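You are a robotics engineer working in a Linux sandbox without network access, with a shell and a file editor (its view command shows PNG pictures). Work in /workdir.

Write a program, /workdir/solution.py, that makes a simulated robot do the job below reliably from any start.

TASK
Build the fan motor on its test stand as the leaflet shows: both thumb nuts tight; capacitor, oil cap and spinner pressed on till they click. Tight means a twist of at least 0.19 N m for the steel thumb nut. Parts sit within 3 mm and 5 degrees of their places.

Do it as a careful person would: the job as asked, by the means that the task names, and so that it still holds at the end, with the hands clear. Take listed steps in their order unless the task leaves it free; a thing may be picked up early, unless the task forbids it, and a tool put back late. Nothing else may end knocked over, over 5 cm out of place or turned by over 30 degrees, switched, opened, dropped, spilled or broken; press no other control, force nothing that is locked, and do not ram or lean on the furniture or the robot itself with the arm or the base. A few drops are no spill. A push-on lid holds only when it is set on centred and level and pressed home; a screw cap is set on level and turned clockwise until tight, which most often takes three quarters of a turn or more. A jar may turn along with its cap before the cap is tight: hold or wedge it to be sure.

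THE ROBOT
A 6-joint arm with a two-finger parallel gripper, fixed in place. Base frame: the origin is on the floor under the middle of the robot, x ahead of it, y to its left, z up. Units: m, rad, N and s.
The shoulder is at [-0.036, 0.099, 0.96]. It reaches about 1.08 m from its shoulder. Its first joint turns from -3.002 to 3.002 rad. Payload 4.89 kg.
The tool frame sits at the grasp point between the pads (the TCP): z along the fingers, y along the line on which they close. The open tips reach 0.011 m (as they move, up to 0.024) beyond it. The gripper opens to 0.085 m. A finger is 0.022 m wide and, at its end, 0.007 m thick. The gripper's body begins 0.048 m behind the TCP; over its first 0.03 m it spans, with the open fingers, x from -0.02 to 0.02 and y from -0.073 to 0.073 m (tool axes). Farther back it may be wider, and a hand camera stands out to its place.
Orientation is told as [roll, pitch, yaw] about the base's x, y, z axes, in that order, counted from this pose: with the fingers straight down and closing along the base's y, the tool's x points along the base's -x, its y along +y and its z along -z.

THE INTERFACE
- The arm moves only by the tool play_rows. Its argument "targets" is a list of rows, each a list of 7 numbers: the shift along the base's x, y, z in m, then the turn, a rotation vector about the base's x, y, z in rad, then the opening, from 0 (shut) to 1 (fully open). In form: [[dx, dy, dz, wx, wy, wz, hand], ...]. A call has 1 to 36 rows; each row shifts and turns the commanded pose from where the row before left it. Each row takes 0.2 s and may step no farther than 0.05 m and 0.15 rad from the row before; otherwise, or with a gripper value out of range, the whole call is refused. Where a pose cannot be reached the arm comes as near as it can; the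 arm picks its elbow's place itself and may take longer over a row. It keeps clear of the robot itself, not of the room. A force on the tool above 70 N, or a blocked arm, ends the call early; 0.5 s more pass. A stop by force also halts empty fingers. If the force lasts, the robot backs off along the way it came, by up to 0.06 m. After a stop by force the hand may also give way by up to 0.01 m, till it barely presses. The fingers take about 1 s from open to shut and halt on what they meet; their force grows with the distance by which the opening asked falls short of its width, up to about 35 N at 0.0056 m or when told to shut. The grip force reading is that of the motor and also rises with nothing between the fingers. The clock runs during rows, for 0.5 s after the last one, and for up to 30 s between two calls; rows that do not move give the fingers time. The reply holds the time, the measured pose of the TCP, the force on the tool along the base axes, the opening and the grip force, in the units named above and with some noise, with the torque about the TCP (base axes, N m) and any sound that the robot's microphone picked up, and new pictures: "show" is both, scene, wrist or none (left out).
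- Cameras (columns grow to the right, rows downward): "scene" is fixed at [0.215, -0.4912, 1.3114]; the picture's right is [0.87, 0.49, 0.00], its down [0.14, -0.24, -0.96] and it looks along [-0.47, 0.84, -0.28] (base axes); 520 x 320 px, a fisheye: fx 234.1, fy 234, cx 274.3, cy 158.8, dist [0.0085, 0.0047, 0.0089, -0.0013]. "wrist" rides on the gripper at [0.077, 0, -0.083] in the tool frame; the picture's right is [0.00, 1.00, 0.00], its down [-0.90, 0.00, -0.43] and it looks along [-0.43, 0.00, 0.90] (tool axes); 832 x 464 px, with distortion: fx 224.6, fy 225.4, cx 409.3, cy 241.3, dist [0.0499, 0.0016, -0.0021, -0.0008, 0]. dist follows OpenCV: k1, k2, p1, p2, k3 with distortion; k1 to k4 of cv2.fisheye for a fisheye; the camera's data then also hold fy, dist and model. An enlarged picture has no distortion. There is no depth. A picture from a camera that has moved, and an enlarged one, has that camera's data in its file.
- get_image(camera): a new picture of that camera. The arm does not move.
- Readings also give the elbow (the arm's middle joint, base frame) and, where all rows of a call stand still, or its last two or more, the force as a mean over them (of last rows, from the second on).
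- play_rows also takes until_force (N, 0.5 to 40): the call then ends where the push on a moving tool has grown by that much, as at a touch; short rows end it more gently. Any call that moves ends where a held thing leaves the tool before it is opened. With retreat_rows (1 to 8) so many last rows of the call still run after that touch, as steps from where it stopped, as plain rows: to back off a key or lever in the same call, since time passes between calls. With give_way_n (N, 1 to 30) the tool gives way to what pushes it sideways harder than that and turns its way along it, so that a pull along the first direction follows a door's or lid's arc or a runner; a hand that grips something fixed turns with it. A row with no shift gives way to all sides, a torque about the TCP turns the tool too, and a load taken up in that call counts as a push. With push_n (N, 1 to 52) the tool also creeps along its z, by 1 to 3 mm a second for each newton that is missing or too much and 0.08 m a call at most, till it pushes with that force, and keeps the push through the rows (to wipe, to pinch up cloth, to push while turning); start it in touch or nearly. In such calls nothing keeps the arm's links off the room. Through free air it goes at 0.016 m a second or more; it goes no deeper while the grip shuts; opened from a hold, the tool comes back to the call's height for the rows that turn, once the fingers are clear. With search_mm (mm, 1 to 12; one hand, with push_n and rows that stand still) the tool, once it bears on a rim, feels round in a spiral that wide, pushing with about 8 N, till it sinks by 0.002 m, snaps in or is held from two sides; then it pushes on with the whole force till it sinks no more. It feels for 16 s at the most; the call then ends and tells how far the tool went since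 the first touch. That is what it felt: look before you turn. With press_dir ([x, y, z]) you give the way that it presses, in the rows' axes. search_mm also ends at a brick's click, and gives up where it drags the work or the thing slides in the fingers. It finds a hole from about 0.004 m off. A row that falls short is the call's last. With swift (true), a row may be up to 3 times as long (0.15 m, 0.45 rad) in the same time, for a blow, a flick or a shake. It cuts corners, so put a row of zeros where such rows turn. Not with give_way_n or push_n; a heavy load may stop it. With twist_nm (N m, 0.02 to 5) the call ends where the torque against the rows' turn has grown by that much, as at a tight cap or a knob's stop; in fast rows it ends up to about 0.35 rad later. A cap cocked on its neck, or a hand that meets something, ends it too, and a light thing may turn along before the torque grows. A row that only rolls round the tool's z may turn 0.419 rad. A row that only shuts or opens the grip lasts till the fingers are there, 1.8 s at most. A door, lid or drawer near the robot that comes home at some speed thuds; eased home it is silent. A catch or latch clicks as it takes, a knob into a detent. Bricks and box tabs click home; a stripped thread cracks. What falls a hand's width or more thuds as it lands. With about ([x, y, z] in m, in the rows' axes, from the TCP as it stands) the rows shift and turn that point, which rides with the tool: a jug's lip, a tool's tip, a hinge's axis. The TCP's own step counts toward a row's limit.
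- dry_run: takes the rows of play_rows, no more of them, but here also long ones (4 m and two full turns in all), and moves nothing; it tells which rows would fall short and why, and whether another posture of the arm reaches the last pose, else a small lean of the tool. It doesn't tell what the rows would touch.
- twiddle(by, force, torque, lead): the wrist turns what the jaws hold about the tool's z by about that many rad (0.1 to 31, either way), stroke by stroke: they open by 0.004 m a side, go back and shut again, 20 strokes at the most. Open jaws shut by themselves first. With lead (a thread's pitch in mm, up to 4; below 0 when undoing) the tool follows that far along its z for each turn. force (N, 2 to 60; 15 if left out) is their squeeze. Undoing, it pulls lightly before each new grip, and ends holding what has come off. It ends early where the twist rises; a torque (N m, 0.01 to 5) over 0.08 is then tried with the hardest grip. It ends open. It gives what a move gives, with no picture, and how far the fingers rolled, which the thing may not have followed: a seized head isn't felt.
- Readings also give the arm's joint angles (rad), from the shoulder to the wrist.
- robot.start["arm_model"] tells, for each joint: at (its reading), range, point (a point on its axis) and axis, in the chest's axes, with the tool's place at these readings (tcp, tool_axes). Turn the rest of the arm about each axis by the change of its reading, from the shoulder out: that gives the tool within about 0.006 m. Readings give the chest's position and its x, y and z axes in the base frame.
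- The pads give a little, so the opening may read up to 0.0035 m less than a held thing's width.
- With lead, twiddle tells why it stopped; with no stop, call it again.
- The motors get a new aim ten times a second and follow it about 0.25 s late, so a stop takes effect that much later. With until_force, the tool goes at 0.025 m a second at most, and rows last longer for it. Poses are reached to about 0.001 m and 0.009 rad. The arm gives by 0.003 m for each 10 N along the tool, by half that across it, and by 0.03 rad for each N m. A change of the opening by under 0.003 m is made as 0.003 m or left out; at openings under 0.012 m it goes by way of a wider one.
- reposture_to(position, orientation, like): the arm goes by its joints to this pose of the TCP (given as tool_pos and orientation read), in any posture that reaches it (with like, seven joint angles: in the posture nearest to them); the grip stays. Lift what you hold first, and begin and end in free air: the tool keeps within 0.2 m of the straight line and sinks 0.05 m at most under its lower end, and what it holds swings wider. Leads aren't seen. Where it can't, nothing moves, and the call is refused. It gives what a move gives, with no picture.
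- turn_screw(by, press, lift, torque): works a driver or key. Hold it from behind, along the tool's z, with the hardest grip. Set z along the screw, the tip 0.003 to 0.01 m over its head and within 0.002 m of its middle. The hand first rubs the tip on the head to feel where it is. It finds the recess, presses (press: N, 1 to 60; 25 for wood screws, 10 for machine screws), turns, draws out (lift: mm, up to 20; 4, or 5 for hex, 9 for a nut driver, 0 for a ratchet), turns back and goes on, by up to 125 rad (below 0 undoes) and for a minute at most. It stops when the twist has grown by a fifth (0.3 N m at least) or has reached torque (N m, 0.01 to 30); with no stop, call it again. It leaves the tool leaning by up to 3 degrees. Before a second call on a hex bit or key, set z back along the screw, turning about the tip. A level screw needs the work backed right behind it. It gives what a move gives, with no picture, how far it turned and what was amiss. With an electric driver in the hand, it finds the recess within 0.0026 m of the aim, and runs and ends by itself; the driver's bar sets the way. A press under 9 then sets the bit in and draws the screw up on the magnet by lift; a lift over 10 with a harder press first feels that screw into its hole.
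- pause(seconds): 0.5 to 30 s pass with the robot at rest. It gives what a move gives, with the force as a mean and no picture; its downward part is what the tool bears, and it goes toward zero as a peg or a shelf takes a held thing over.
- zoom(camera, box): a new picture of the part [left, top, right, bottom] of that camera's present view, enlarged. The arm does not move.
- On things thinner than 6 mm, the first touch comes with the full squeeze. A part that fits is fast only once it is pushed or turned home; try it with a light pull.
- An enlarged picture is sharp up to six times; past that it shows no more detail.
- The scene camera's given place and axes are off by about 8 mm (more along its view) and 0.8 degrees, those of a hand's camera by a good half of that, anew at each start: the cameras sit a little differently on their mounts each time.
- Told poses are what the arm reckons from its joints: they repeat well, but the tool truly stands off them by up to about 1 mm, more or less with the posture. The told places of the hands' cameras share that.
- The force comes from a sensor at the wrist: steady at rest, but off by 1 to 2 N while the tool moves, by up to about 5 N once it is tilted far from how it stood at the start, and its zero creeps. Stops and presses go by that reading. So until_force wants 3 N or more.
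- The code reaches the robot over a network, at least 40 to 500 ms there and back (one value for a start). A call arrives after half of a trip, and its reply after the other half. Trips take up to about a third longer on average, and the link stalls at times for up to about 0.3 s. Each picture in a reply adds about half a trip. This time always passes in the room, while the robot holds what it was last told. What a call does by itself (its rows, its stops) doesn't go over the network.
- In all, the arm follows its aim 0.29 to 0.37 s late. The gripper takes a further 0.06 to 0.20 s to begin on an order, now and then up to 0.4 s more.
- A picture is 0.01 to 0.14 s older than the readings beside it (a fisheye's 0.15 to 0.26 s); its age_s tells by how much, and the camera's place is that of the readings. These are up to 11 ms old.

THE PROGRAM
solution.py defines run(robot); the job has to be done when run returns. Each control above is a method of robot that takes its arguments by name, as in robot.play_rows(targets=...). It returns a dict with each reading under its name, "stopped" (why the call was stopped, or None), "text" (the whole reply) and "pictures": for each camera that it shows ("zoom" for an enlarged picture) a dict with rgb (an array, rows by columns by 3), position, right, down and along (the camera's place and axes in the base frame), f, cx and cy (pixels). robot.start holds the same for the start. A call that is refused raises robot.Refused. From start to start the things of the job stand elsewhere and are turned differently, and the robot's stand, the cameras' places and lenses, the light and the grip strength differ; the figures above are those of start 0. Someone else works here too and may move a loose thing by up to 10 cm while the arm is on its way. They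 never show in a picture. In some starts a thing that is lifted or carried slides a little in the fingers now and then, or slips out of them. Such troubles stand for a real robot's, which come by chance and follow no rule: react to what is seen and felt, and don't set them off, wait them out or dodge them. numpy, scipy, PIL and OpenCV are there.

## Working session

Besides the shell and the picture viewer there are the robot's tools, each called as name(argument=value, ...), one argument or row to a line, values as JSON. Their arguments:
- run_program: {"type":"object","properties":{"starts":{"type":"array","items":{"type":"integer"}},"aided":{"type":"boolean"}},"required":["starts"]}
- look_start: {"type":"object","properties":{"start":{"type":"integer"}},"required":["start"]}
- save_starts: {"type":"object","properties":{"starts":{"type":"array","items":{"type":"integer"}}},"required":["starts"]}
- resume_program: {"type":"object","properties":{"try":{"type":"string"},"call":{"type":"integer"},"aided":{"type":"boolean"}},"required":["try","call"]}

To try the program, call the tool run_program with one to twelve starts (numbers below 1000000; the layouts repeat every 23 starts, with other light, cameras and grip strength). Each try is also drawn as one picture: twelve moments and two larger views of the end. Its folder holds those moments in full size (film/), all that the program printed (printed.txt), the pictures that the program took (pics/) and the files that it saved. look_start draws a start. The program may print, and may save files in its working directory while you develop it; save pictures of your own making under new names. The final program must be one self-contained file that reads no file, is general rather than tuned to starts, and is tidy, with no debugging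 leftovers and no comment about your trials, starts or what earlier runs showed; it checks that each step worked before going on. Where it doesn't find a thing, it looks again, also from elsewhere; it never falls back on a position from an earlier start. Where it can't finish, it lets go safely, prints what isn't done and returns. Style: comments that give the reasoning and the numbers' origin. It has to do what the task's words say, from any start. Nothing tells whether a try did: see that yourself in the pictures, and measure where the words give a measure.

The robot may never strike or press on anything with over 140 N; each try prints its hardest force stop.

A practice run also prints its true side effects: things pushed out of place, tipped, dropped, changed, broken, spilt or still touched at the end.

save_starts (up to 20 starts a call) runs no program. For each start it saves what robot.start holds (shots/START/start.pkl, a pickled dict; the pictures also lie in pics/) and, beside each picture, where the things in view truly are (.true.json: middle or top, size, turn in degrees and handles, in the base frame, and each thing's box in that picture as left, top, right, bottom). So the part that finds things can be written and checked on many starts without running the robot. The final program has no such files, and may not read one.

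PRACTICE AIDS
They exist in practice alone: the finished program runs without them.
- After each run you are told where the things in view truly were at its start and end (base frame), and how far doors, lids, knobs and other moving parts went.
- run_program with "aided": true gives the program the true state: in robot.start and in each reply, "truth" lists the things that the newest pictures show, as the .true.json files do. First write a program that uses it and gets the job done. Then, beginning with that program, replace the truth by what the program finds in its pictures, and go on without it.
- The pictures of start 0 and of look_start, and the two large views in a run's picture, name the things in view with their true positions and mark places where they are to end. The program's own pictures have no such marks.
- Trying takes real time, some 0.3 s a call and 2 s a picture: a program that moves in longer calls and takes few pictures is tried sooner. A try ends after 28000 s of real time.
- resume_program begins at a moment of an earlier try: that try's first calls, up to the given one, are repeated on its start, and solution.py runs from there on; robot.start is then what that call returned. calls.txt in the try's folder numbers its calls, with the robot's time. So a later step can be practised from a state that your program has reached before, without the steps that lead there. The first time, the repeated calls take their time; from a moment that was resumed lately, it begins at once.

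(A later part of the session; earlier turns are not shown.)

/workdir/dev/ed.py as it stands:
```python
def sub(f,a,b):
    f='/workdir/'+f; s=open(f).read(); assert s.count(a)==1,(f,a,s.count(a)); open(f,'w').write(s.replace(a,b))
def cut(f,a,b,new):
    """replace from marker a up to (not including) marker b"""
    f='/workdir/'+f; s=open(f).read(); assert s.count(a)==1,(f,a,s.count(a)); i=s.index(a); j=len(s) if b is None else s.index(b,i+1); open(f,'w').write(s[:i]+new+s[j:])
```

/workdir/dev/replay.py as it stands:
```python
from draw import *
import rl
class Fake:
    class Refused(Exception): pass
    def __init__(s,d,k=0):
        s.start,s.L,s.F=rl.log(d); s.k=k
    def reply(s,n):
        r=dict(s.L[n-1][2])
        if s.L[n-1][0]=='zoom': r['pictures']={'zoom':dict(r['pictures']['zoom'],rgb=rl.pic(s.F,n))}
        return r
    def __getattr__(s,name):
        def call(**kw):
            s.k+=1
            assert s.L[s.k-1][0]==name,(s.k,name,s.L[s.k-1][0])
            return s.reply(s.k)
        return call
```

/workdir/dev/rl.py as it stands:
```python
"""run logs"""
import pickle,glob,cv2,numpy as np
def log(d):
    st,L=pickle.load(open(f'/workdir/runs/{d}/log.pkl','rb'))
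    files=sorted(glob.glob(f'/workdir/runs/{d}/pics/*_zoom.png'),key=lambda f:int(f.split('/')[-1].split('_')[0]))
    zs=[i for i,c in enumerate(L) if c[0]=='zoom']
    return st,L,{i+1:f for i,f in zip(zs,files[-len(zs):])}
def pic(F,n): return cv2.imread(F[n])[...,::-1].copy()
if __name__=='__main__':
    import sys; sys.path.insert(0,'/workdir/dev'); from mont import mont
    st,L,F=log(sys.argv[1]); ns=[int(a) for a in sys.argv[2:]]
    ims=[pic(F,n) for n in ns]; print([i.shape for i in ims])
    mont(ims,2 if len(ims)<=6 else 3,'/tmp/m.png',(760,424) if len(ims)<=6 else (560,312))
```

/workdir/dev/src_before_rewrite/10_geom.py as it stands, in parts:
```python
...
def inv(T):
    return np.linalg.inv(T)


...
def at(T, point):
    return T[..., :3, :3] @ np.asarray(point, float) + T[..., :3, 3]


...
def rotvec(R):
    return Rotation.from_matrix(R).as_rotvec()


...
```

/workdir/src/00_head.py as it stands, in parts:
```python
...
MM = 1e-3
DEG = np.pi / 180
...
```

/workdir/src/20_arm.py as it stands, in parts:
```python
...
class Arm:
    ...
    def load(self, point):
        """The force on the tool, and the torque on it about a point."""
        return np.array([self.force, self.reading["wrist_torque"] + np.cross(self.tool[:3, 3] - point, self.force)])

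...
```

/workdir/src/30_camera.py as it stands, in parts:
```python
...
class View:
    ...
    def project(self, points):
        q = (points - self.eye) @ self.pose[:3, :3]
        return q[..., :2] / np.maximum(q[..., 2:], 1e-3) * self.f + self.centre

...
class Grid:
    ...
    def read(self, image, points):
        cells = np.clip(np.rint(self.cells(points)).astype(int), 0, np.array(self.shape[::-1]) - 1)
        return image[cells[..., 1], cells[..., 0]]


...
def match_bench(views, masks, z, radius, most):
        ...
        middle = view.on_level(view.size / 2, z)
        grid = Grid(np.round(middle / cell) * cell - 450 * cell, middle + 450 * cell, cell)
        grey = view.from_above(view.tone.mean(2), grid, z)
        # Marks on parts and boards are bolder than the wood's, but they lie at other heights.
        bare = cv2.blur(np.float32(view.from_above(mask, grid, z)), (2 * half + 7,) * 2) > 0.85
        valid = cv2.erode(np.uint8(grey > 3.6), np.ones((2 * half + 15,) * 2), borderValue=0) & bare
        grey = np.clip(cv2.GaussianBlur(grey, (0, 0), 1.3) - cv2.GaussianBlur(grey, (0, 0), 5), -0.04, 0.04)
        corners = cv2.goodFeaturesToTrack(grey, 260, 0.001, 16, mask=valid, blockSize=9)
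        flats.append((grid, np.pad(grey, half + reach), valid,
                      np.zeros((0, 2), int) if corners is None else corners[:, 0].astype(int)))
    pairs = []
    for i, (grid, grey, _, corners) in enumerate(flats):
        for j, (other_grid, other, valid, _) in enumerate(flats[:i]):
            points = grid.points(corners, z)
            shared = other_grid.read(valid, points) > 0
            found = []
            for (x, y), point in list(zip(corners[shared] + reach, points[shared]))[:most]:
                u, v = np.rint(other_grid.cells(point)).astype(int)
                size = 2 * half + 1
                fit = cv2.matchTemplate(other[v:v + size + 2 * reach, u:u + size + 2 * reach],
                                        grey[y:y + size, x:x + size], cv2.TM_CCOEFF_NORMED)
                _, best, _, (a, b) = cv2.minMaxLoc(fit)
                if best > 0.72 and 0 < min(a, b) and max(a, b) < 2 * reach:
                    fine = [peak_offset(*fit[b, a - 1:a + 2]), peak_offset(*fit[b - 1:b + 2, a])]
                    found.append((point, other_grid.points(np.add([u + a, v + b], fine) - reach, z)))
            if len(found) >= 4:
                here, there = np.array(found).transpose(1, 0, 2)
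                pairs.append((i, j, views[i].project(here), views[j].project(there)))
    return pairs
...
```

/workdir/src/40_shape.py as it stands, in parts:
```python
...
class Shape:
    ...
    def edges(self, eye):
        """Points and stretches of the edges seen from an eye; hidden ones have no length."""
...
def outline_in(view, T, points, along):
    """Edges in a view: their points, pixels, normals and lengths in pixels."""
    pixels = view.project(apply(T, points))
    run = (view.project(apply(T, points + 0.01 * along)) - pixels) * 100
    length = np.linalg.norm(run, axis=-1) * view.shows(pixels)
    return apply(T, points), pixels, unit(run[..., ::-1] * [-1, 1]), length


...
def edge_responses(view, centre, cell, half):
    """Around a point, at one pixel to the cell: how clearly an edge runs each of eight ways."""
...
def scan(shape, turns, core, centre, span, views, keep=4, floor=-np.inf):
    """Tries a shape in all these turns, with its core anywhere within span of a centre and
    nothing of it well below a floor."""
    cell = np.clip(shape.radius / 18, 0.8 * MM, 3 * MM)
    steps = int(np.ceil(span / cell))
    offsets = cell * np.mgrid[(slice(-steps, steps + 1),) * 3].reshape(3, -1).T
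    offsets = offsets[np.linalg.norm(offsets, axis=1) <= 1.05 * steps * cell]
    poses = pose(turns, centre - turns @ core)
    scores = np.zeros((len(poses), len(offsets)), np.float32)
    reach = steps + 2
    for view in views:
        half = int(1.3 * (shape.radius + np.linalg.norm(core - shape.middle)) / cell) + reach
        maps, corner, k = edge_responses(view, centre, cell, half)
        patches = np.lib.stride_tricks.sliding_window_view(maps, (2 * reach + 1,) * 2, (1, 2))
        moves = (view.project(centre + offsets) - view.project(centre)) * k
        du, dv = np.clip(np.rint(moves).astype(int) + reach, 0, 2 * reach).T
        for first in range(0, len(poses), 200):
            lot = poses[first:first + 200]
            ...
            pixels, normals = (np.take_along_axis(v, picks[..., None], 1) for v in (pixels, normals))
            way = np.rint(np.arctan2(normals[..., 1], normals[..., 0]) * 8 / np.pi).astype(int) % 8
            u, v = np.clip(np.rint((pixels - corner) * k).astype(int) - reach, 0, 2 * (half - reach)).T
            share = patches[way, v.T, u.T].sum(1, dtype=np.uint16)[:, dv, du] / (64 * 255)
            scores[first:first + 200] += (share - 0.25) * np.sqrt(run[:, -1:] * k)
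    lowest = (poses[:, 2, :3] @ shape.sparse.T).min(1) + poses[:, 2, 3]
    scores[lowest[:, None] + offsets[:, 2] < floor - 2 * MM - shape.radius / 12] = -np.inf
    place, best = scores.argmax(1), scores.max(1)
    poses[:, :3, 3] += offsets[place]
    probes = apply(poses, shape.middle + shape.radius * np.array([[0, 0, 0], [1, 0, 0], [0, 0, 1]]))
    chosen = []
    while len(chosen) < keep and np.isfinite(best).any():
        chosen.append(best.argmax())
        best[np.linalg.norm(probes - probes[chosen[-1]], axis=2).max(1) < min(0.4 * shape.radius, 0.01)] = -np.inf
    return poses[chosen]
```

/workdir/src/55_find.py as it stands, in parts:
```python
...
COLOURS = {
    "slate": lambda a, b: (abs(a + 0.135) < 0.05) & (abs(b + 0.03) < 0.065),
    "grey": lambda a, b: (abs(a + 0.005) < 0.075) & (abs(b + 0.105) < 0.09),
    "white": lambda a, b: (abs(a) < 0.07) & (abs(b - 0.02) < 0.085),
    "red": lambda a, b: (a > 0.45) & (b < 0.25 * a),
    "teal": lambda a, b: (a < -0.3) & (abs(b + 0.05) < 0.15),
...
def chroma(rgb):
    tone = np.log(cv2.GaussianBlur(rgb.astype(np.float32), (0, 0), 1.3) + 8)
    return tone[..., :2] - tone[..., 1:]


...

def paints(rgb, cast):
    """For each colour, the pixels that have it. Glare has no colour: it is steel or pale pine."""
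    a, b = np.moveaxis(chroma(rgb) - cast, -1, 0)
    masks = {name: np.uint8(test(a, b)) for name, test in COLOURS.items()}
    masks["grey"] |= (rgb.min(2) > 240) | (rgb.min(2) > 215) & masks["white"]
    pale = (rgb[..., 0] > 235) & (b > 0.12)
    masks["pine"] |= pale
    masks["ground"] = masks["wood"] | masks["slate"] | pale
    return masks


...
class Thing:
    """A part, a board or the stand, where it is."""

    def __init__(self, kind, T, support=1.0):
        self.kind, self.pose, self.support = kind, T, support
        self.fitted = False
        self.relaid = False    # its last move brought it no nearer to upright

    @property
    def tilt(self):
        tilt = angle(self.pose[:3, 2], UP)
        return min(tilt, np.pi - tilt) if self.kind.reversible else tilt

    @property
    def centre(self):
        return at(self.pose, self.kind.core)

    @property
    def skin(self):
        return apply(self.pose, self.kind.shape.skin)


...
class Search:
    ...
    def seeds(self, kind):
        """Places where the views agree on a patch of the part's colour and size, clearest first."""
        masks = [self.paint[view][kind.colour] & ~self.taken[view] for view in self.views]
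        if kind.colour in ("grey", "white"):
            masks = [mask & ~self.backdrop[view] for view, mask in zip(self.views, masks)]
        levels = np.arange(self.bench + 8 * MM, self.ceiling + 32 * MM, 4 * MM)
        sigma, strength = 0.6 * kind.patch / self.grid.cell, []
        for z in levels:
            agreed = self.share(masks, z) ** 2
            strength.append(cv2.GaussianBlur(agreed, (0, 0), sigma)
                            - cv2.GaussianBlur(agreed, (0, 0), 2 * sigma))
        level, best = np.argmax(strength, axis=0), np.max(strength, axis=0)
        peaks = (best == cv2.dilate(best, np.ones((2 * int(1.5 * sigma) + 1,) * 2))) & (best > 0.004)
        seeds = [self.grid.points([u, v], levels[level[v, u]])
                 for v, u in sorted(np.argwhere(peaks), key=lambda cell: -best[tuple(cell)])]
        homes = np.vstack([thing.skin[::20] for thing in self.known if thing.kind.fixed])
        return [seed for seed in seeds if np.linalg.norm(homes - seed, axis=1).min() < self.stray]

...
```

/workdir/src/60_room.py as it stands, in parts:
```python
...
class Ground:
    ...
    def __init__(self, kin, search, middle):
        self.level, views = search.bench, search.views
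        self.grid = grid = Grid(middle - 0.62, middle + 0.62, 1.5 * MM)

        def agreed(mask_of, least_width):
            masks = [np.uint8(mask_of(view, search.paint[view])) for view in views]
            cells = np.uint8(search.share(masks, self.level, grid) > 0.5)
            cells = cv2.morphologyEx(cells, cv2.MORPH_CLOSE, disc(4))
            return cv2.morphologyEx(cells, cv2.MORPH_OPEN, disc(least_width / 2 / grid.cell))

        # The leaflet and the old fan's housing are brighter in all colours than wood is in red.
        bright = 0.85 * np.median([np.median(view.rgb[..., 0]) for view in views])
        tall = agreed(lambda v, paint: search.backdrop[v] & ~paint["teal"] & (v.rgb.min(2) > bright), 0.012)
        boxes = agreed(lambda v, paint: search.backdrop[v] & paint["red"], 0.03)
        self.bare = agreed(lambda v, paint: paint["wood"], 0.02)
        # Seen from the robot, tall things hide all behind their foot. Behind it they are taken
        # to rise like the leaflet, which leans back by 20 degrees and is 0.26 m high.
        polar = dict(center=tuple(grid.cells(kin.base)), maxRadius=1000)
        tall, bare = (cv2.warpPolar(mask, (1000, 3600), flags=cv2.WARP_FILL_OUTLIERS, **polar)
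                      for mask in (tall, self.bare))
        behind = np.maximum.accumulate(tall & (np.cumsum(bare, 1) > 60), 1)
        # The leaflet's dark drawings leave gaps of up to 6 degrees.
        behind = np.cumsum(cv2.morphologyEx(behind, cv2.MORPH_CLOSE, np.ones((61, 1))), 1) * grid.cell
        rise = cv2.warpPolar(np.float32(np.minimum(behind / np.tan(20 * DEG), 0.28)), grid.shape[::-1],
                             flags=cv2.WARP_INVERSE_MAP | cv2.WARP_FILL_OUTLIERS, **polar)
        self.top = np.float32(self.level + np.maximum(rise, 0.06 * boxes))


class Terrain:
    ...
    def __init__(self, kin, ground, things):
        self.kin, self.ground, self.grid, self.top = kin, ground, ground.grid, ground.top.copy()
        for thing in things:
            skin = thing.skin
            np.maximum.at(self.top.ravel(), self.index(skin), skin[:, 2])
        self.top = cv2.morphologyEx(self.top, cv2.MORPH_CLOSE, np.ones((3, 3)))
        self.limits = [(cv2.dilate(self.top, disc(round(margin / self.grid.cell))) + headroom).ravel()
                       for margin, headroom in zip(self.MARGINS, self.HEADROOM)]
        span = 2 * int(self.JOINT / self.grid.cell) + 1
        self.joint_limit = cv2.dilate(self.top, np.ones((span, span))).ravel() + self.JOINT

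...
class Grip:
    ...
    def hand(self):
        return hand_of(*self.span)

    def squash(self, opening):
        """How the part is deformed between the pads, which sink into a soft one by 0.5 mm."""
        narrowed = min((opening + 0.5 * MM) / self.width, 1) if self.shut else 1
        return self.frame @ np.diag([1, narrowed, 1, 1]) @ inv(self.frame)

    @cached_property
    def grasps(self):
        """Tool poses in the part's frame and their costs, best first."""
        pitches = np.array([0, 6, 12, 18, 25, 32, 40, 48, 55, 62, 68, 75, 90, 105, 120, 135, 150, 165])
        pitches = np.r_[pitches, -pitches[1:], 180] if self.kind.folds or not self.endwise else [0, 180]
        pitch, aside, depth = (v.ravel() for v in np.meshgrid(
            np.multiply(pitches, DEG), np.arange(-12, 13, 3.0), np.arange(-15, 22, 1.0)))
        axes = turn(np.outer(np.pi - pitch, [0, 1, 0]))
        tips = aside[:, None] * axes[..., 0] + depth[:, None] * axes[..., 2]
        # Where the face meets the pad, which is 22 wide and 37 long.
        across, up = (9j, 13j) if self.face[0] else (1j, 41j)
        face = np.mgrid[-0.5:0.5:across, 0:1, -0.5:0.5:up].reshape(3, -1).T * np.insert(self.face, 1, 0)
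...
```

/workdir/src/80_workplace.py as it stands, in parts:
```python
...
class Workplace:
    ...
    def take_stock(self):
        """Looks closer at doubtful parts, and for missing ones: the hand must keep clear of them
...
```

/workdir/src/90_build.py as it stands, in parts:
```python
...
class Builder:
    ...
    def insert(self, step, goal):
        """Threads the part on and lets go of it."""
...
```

```bash
cd /workdir; export OMP_NUM_THREADS=1 OPENBLAS_NUM_THREADS=1; for s in 29 66 44; do sed -n '21,22p' runs/029_start$s/trace.txt | grep -o "cpu[0-9]*" | head -1; done; cp -r src /tmp/src_before_mem; python3 - <<'E'
import sys; sys.path.insert(0,'dev')
from ed import *
sub('src/30_camera.py','''    @cached_property
    def tone(self):
        """The smoothed picture on a near-logarithmic scale: edges count alike in shade and light."""
''','''    @property
    @lru_cache(maxsize=6)    # each takes 5 MB, and a fit mostly uses five views at a time
    def tone(self):
        """The smoothed picture on a near-logarithmic scale: edges count alike in shade and light."""
''')
sub('src/30_camera.py','''        flats.append((grid, np.pad(grey, half + reach), valid,
                      np.zeros((0, 2), int) if corners is None else corners[:, 0].astype(int)))''','''        # One byte a cell holds both the mark's depth and, in its last bit, whether it is valid.
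        flats.append((grid, np.pad(2 * np.uint8(64 + 1590 * grey) + valid, half + reach, constant_values=128),
                      np.zeros((0, 2), int) if corners is None else corners[:, 0].astype(int)))''')
sub('src/30_camera.py','''    for i, (grid, grey, _, corners) in enumerate(flats):
        for j, (other_grid, other, valid, _) in enumerate(flats[:i]):
            points = grid.points(corners, z)
            shared = other_grid.read(valid, points) > 0
''','''    for i, (grid, grey, corners) in enumerate(flats):
        for j, (other_grid, other, _) in enumerate(flats[:i]):
            points = grid.points(corners, z)
            shared = other_grid.read(other[half + reach:, half + reach:], points) % 2 > 0
''')
sub('src/55_find.py','''def paints(rgb, cast):
    """For each colour, the pixels that have it. Glare has no colour: it is steel or pale pine."""
    a, b = np.moveaxis(chroma(rgb) - cast, -1, 0)
    masks = {name: np.uint8(test(a, b)) for name, test in COLOURS.items()}
    masks["grey"] |= (rgb.min(2) > 240) | (rgb.min(2) > 215) & masks["white"]
    pale = (rgb[..., 0] > 235) & (b > 0.12)
    masks["pine"] |= pale
    masks["ground"] = masks["wood"] | masks["slate"] | pale
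    return masks
''','''class Paint:
    """For each colour, the pixels that have it; packed, as those of many pictures are kept."""

    def __init__(self, rgb, cast):
        a, b = np.moveaxis(chroma(rgb), -1, 0).copy() - np.float32(cast)[:, None, None]
        masks = {name: test(a, b) for name, test in COLOURS.items()}
        # Glare has no colour: it is steel or pale pine.
        least, pale = np.minimum.reduce(cv2.split(rgb)), (rgb[..., 0] > 235) & (b > 0.12)
        masks["grey"] |= (least > 240) | (least > 215) & masks["white"]
        masks["pine"] |= pale
        masks["ground"] = masks["wood"] | masks["slate"] | pale
        self.bits, self.width = {name: np.packbits(mask, 1) for name, mask in masks.items()}, rgb.shape[1]

    def __getitem__(self, colour):
        return np.unpackbits(self.bits[colour], 1, self.width)
''')
import re
for f in ('src/55_find.py','src/80_workplace.py'):
    s=open(f).read(); s=s.replace('paints(','Paint('); open(f,'w').write(s)
sub('src/55_find.py','''        levels = np.arange(self.bench + 8 * MM, self.ceiling + 32 * MM, 4 * MM)
        sigma, strength = 0.6 * kind.patch / self.grid.cell, []
        for z in levels:
            agreed = self.share(masks, z) ** 2
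            strength.append(cv2.GaussianBlur(agreed, (0, 0), sigma)
                            - cv2.GaussianBlur(agreed, (0, 0), 2 * sigma))
        level, best = np.argmax(strength, axis=0), np.max(strength, axis=0)
''','''        sigma = 0.6 * kind.patch / self.grid.cell
        level, best = np.zeros((2, *self.grid.shape), np.float32)
        for z in np.arange(self.bench + 8 * MM, self.ceiling + 32 * MM, 4 * MM):
            agreed = self.share(masks, z) ** 2
            strength = cv2.GaussianBlur(agreed, (0, 0), sigma) - cv2.GaussianBlur(agreed, (0, 0), 2 * sigma)
            level[strength > best], best = z, np.maximum(strength, best)
''')
sub('src/55_find.py','''        seeds = [self.grid.points([u, v], levels[level[v, u]])
''','''        seeds = [self.grid.points([u, v], level[v, u])
''')
sub('src/60_room.py','''(np.cumsum(bare, 1) > 60), 1)''','''(np.cumsum(bare, 1, np.int16) > 60), 1)''')
sub('src/60_room.py','''        behind = np.cumsum(cv2.morphologyEx(behind, cv2.MORPH_CLOSE, np.ones((61, 1))), 1) * grid.cell
        rise = cv2.warpPolar(np.float32(np.minimum(behind / np.tan(20 * DEG), 0.28)), grid.shape[::-1],
                             flags=cv2.WARP_INVERSE_MAP | cv2.WARP_FILL_OUTLIERS, **polar)
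''','''        behind = np.cumsum(cv2.morphologyEx(behind, cv2.MORPH_CLOSE, np.ones((61, 1))), 1, np.int16)
        behind = cv2.warpPolar(behind, grid.shape[::-1], flags=cv2.WARP_INVERSE_MAP | cv2.WARP_FILL_OUTLIERS, **polar)
        rise = np.minimum(behind * grid.cell / np.tan(20 * DEG), 0.28)
''')
cut('src/40_shape.py','''    scores = np.zeros((len(poses), len(offsets)), np.float32)
''','''    poses[:, :3, 3] += offsets[place]
''','''    reach, place, best = steps + 2, [], []
    half = int(1.3 * (shape.radius + np.linalg.norm(core - shape.middle)) / cell) + reach
    responses = [edge_responses(view, centre, cell, half) for view in views]
    for lot in np.array_split(poses, len(poses) // 200 + 1):
        scores = np.zeros((len(lot), len(offsets)), np.float32)
        for view, (maps, corner, k) in zip(views, responses):
            patches = np.lib.stride_tricks.sliding_window_view(maps, (2 * reach + 1,) * 2, (1, 2))
            moves = (view.project(centre + offsets) - view.project(centre)) * k
            du, dv = np.clip(np.rint(moves).astype(int) + reach, 0, 2 * reach).T
            _, pixels, normals, length = outline_in(view, lot, *shape.edges(at(inv(lot), view.eye)))
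            # Each outline is thinned to 64 points, evenly by length.
            run = np.cumsum(length, axis=1)
            picks = (run[:, None] < run[:, -1:, None] * (np.arange(64)[:, None] + 0.5) / 64).sum(2)
            pixels, normals = (np.take_along_axis(v, picks[..., None], 1) for v in (pixels, normals))
            way = np.rint(np.arctan2(normals[..., 1], normals[..., 0]) * 8 / np.pi).astype(int) % 8
            u, v = np.clip(np.rint((pixels - corner) * k).astype(int) - reach, 0, 2 * (half - reach)).T
            share = patches[way, v.T, u.T].sum(1, dtype=np.uint16)[:, dv, du] / (64 * 255)
            scores += (share - 0.25) * np.sqrt(run[:, -1:] * k)
        lowest = (lot[:, 2, :3] @ shape.sparse.T).min(1) + lot[:, 2, 3]
        scores[lowest[:, None] + offsets[:, 2] < floor - 2 * MM - shape.radius / 12] = -np.inf
        place.append(scores.argmax(1))
        best.append(scores.max(1))
    place, best = np.concatenate(place), np.concatenate(best)
''')
E
cat dev/ed.py; sed -n '/^def scan/,$p' src/40_shape.py; grep -n "paints(" dev/*.py | head -3; python3 dev/replay.py 029_start29 2000
```

```text
cpu90
cpu84
cpu83
def sub(f,a,b):
    f='/workdir/'+f; s=open(f).read(); assert s.count(a)==1,(f,a,s.count(a)); open(f,'w').write(s.replace(a,b))
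def cut(f,a,b,new):
    """replace from marker a up to (not including) marker b"""
    f='/workdir/'+f; s=open(f).read(); assert s.count(a)==1,(f,a,s.count(a)); i=s.index(a); j=len(s) if b is None else s.index(b,i+1); open(f,'w').write(s[:i]+new+s[j:])
def scan(shape, turns, core, centre, span, views, keep=4, floor=-np.inf):
    """Tries a shape in all these turns, with its core anywhere within span of a centre and
    nothing of it well below a floor."""
    cell = np.clip(shape.radius / 18, 0.8 * MM, 3 * MM)
    steps = int(np.ceil(span / cell))
    offsets = cell * np.mgrid[(slice(-steps, steps + 1),) * 3].reshape(3, -1).T
    offsets = offsets[np.linalg.norm(offsets, axis=1) <= 1.05 * steps * cell]
    poses = pose(turns, centre - turns @ core)
    reach, place, best = steps + 2, [], []
    half = int(1.3 * (shape.radius + np.linalg.norm(core - shape.middle)) / cell) + reach
    responses = [edge_responses(view, centre, cell, half) for view in views]
    for lot in np.array_split(poses, len(poses) // 200 + 1):
        scores = np.zeros((len(lot), len(offsets)), np.float32)
        for view, (maps, corner, k) in zip(views, responses):
            patches = np.lib.stride_tricks.sliding_window_view(maps, (2 * reach + 1,) * 2, (1, 2))
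            moves = (view.project(centre + offsets) - view.project(centre)) * k
            du, dv = np.clip(np.rint(moves).astype(int) + reach, 0, 2 * reach).T
            _, pixels, normals, length = outline_in(view, lot, *shape.edges(at(inv(lot), view.eye)))
            # Each outline is thinned to 64 points, evenly by length.
            run = np.cumsum(length, axis=1)
            picks = (run[:, None] < run[:, -1:, None] * (np.arange(64)[:, None] + 0.5) / 64).sum(2)
            pixels, normals = (np.take_along_axis(v, picks[..., None], 1) for v in (pixels, normals))
            way = np.rint(np.arctan2(normals[..., 1], normals[..., 0]) * 8 / np.pi).astype(int) % 8
            u, v = np.clip(np.rint((pixels - corner) * k).astype(int) - reach, 0, 2 * (half - reach)).T
            share = patches[way, v.T, u.T].sum(1, dtype=np.uint16)[:, dv, du] / (64 * 255)
            scores += (share - 0.25) * np.sqrt(run[:, -1:] * k)
        lowest = (lot[:, 2, :3] @ shape.sparse.T).min(1) + lot[:, 2, 3]
        scores[lowest[:, None] + offsets[:, 2] < floor - 2 * MM - shape.radius / 12] = -np.inf
        place.append(scores.argmax(1))
        best.append(scores.max(1))
    place, best = np.concatenate(place), np.concatenate(best)
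    poses[:, :3, 3] += offsets[place]
    probes = apply(poses, shape.middle + shape.radius * np.array([[0, 0, 0], [1, 0, 0], [0, 0, 1]]))
    chosen = []
    while len(chosen) < keep and np.isfinite(best).any():
        chosen.append(best.argmax())
        best[np.linalg.norm(probes - probes[chosen[-1]], axis=2).max(1) < min(0.4 * shape.radius, 0.01)] = -np.inf
    return poses[chosen]


dev/sol_019.py:829:def paints(rgb, cast):
dev/sol_019.py:894:    paint, middle = paints(view.rgb, cast_by_bench([view.rgb])), view.on_level(view.size / 2, bench)
dev/sol_019.py:914:        self.paint = {view: paints(view.rgb, cast) for view in views}
log 56.99584
loaded 114
sta70 boa53 boa57 bla80 bra73 cap70 rin88 rin86 sta64 bra65 cap82 nut81 nut78 mou80 mou78 spi71 bea81 bea73 spa59 rot42
  call 71 off 0.72 mm
  call 72 off 1.01 mm
  call 78 off 9.32 mm
diverged at 83
calls 83 rss 276 cpu 104
cast_by_bench          peak  181  own   30  cpu   0.6  n 2
spot_stand             peak  129  own    8  cpu   0.1  n 1
match_bench            peak  249  own   76  cpu  15.3  n 2
calibrate              peak  249  own   77  cpu  16.0  n 1
Search.__init__        peak  269  own    0  cpu   1.8  n 5
scan                   peak  266  own   30  cpu  28.2  n 98
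Search.slab            peak  251  own   18  cpu  22.7  n 3
cast_by_stand          peak  228  own    0  cpu   0.4  n 1
Search.complete        peak  260  own   17  cpu  69.4  n 2
Search.seeds           peak  243  own   11  cpu  13.9  n 15
Ground.__init__        peak  255  own   10  cpu   0.8  n 1
Workplace.survey       peak  260  own  146  cpu  97.6  n 1
Terrain.__init__       peak  269  own   34  cpu   1.2  n 14
Workplace.look         peak  269  own   40  cpu   1.3  n 4
Workplace.confirm      peak  269  own   40  cpu   2.9  n 3
Workplace.take_stock   peak  269  own   40  cpu   2.3  n 1
Workplace.inspect      peak  266  own    0  cpu   0.3  n 1
best_move              peak  241  own    0  cpu   1.8  n 1
```

```bash
cd /workdir; export OMP_NUM_THREADS=1 OPENBLAS_NUM_THREADS=1; python3 - <<'E'
import sys; sys.path.insert(0,'dev')
from ed import *
sub('src/30_camera.py','''    @lru_cache(maxsize=6)    # each takes 5 MB, and a fit mostly uses five views at a time
''','''    @lru_cache(maxsize=8)    # each takes 5 MB, and few fits use more views than that
''')
sub('src/30_camera.py','''        # One byte a cell holds both the mark's depth and, in its last bit, whether it is valid.
        flats.append((grid, np.pad(2 * np.uint8(64 + 1590 * grey) + valid, half + reach, constant_values=128),
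''','''        flats.append((grid, np.pad(np.int8(grey / 0.04 * 127), half + reach), valid,
''')
sub('src/30_camera.py','''    for i, (grid, grey, corners) in enumerate(flats):
        for j, (other_grid, other, _) in enumerate(flats[:i]):
            points = grid.points(corners, z)
            shared = other_grid.read(other[half + reach:, half + reach:], points) % 2 > 0
''','''    for i, (grid, grey, _, corners) in enumerate(flats):
        for j, (other_grid, other, valid, _) in enumerate(flats[:i]):
            points = grid.points(corners, z)
            shared = other_grid.read(valid, points) > 0
''')
sub('src/30_camera.py','''                fit = cv2.matchTemplate(other[v:v + size + 2 * reach, u:u + size + 2 * reach],
                                        grey[y:y + size, x:x + size], cv2.TM_CCOEFF_NORMED)''','''                fit = cv2.matchTemplate(np.float32(other[v:v + size + 2 * reach, u:u + size + 2 * reach]),
                                        np.float32(grey[y:y + size, x:x + size]), cv2.TM_CCOEFF_NORMED)''')
s=open('dev/replay.py').read()
s=s.replace("b.work.take_stock()","s0=pickle.load(open(f'/workdir/runs/{d}/state0.pkl','rb')); E=inv(s0['work']['mount_error'])@b.work.mount_error; print('cal diff',E[:3,3]/MM,rotvec(E[:3,:3])*1e3,(b.work.bench-s0['work']['bench'])/MM); g=pickle.load(open(f'/workdir/runs/{d}/ground.pkl','rb')); print('ground diff',(abs(g[3]-b.work.ground.top)>.01).mean(),(g[2]!=b.work.ground.bare).mean()); b.work.take_stock()")
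open('dev/replay.py','w').write(s)
E
(python3 dev/replay.py 029_start66 2000 > /tmp/r2.txt 2>&1 &); python3 dev/replay.py 029_start29 2000; sleep 20; cat /tmp/r2.txt; grep -m1 -A20 survey runs/029_start66/trace.txt | awk '{printf "%s ", $0 ~ /s0\./ ? gensub(/.* s0\.([0-9]+).*/,"\\1",1) : ""}'
```

```text
log 57.155584
loaded 115
sta70 boa53 boa57 bla80 bra73 cap69 rin88 rin86 sta64 bra65 cap82 nut81 nut78 mou80 mou78 spi71 bea81 bea73 spa59 rot42
cal diff [ 0.00326521  0.01515115 -0.00442939] [ 0.03441953 -0.00097682 -0.00765898] 0.007041063733614905
ground diff 0.0 3.070494159481467e-05
  call 71 off 0.63 mm
  call 72 off 0.83 mm
  call 108 off 8.60 mm
diverged at 113
calls 113 rss 300 cpu 100
cast_by_bench          peak  181  own   30  cpu   0.6  n 2
spot_stand             peak  131  own   11  cpu   0.1  n 1
match_bench            peak  274  own  102  cpu  14.3  n 2
calibrate              peak  274  own  102  cpu  14.9  n 1
Search.__init__        peak  326  own    0  cpu   1.8  n 7
scan                   peak  326  own   23  cpu  29.9  n 102
Search.slab            peak  275  own    0  cpu  12.2  n 3
cast_by_stand          peak  252  own    0  cpu   0.3  n 1
Search.complete        peak  275  own   11  cpu  64.7  n 2
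Search.seeds           peak  257  own    2  cpu  13.4  n 15
Ground.__init__        peak  277  own   22  cpu   0.8  n 1
Workplace.survey       peak  277  own  163  cpu  88.0  n 1
Terrain.__init__       peak  326  own   26  cpu   2.4  n 24
Workplace.look         peak  326  own   26  cpu   2.3  n 6
Workplace.confirm      peak  326  own   26  cpu   6.1  n 5
Workplace.take_stock   peak  285  own   21  cpu   2.3  n 1
Workplace.inspect      peak  285  own    0  cpu   0.3  n 1
best_move              peak  288  own    0  cpu   3.4  n 2
Builder.fit            peak  326  own    0  cpu   2.3  n 1
log 52.461568
loaded 110
sta69 boa53 boa66 bla82 bra76 cap73 spa88 rin93 rin93 sta66 bra71 cap92 nut89 nut83 mou93 mou89 spi72 bea86 bea76 rot35
cal diff [ 0.00045651 -0.00267603 -0.00070313] [-0.00619786  0.00135682 -0.00257862] 0.0002779889207715769
ground diff 1.4621400759435555e-06 0.0
  call 51 off 0.09 mm
  call 55 off 0.10 mm
  call 64 off 0.12 mm
  call 68 off 0.13 mm
  call 73 off 0.59 mm
  call 134 off 18.36 mm
  call 135 off 18.36 mm
  call 137 off 18.36 mm
diverged at 139
calls 139 rss 299 cpu 108
cast_by_bench          peak  177  own   30  cpu   0.5  n 2
spot_stand             peak  125  own    8  cpu   0.1  n 1
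match_bench            peak  275  own  106  cpu  15.8  n 2
calibrate              peak  275  own  106  cpu  16.7  n 1
Search.__init__        peak  313  own    0  cpu   1.8  n 7
scan                   peak  288  own   13  cpu  28.5  n 74
Search.slab            peak  268  own    0  cpu  11.9  n 3
cast_by_stand          peak  268  own    0  cpu   0.3  n 1
Search.complete        peak  277  own    3  cpu  60.7  n 2
Search.seeds           peak  268  own    0  cpu  12.5  n 14
Ground.__init__        peak  277  own    8  cpu   0.8  n 1
Workplace.survey       peak  277  own  167  cpu  85.3  n 1
Terrain.__init__       peak  313  own   25  cpu   2.3  n 29
Workplace.look         peak  313  own    4  cpu   2.3  n 7
Workplace.confirm      peak  313  own    4  cpu   5.0  n 5
Workplace.take_stock   peak  278  own    4  cpu   1.4  n 1
Workplace.inspect      peak  291  own    4  cpu   0.5  n 2
best_move              peak  292  own    0  cpu  14.5  n 5
Builder.fit            peak  313  own    0  cpu  15.5  n 2
 70 54 66 82 76 73 89 94 94 67 72 93 90 85 94 90 73 87 76 36 
```

```bash
cd /workdir; export OMP_NUM_THREADS=1 OPENBLAS_NUM_THREADS=1; python3 - <<'E'
import sys; sys.path.insert(0,'dev')
from ed import *
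sub('src/60_room.py','''for margin, headroom in zip(self.MARGINS, self.HEADROOM)]''','''for margin, headroom in zip(self.MARGINS, np.float32(self.HEADROOM))]''')
sub('src/40_shape.py','''len(poses) // 200 + 1''','''len(poses) // 100 + 1''')
E
(python3 dev/replay.py 029_start66 2000 > /tmp/r2.txt 2>&1 &); python3 dev/replay.py 029_start29 2000 | grep -E "calls|peak"; sleep 20; grep -E "calls|survey|fit" /tmp/r2.txt; cat > dev/short.py <<'E'

STEPS=STEPS[:2]
E
./build.sh dev/wrap.py dev/short.py
```

```text
calls 113 rss 286 cpu 98
cast_by_bench          peak  181  own   30  cpu   0.7  n 2
spot_stand             peak  128  own    8  cpu   0.2  n 1
match_bench            peak  277  own  103  cpu  14.3  n 2
calibrate              peak  277  own  104  cpu  15.0  n 1
Search.__init__        peak  280  own    0  cpu   1.7  n 7
scan                   peak  280  own    0  cpu  28.8  n 102
Search.slab            peak  278  own    0  cpu  11.8  n 3
cast_by_stand          peak  258  own    0  cpu   0.3  n 1
Search.complete        peak  258  own    0  cpu  63.6  n 2
Search.seeds           peak  258  own    0  cpu  13.3  n 15
Ground.__init__        peak  286  own   22  cpu   0.7  n 1
Workplace.survey       peak  286  own  172  cpu  86.3  n 1
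Terrain.__init__       peak  280  own    4  cpu   1.7  n 24
Workplace.look         peak  280  own    0  cpu   2.0  n 6
Workplace.confirm      peak  280  own    0  cpu   5.8  n 5
Workplace.take_stock   peak  265  own    0  cpu   2.2  n 1
Workplace.inspect      peak  265  own    0  cpu   0.3  n 1
best_move              peak  280  own    0  cpu   3.5  n 2
Builder.fit            peak  280  own    0  cpu   2.2  n 1
calls 139 rss 282 cpu 105
Workplace.survey       peak  279  own  169  cpu  83.6  n 1
Builder.fit            peak  276  own    0  cpu  14.5  n 2
```

```bash
cd /workdir; nohup bash -c 'for i in $(seq 1 200); do echo "$(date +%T) $(free -m | awk "/Mem/{print \$3,\$7}") $(ps -eo rss --sort=-rss | sed -n 2p)"; sleep 10; done' > /tmp/mem.txt 2>&1 &
echo started
```

```text
started
```

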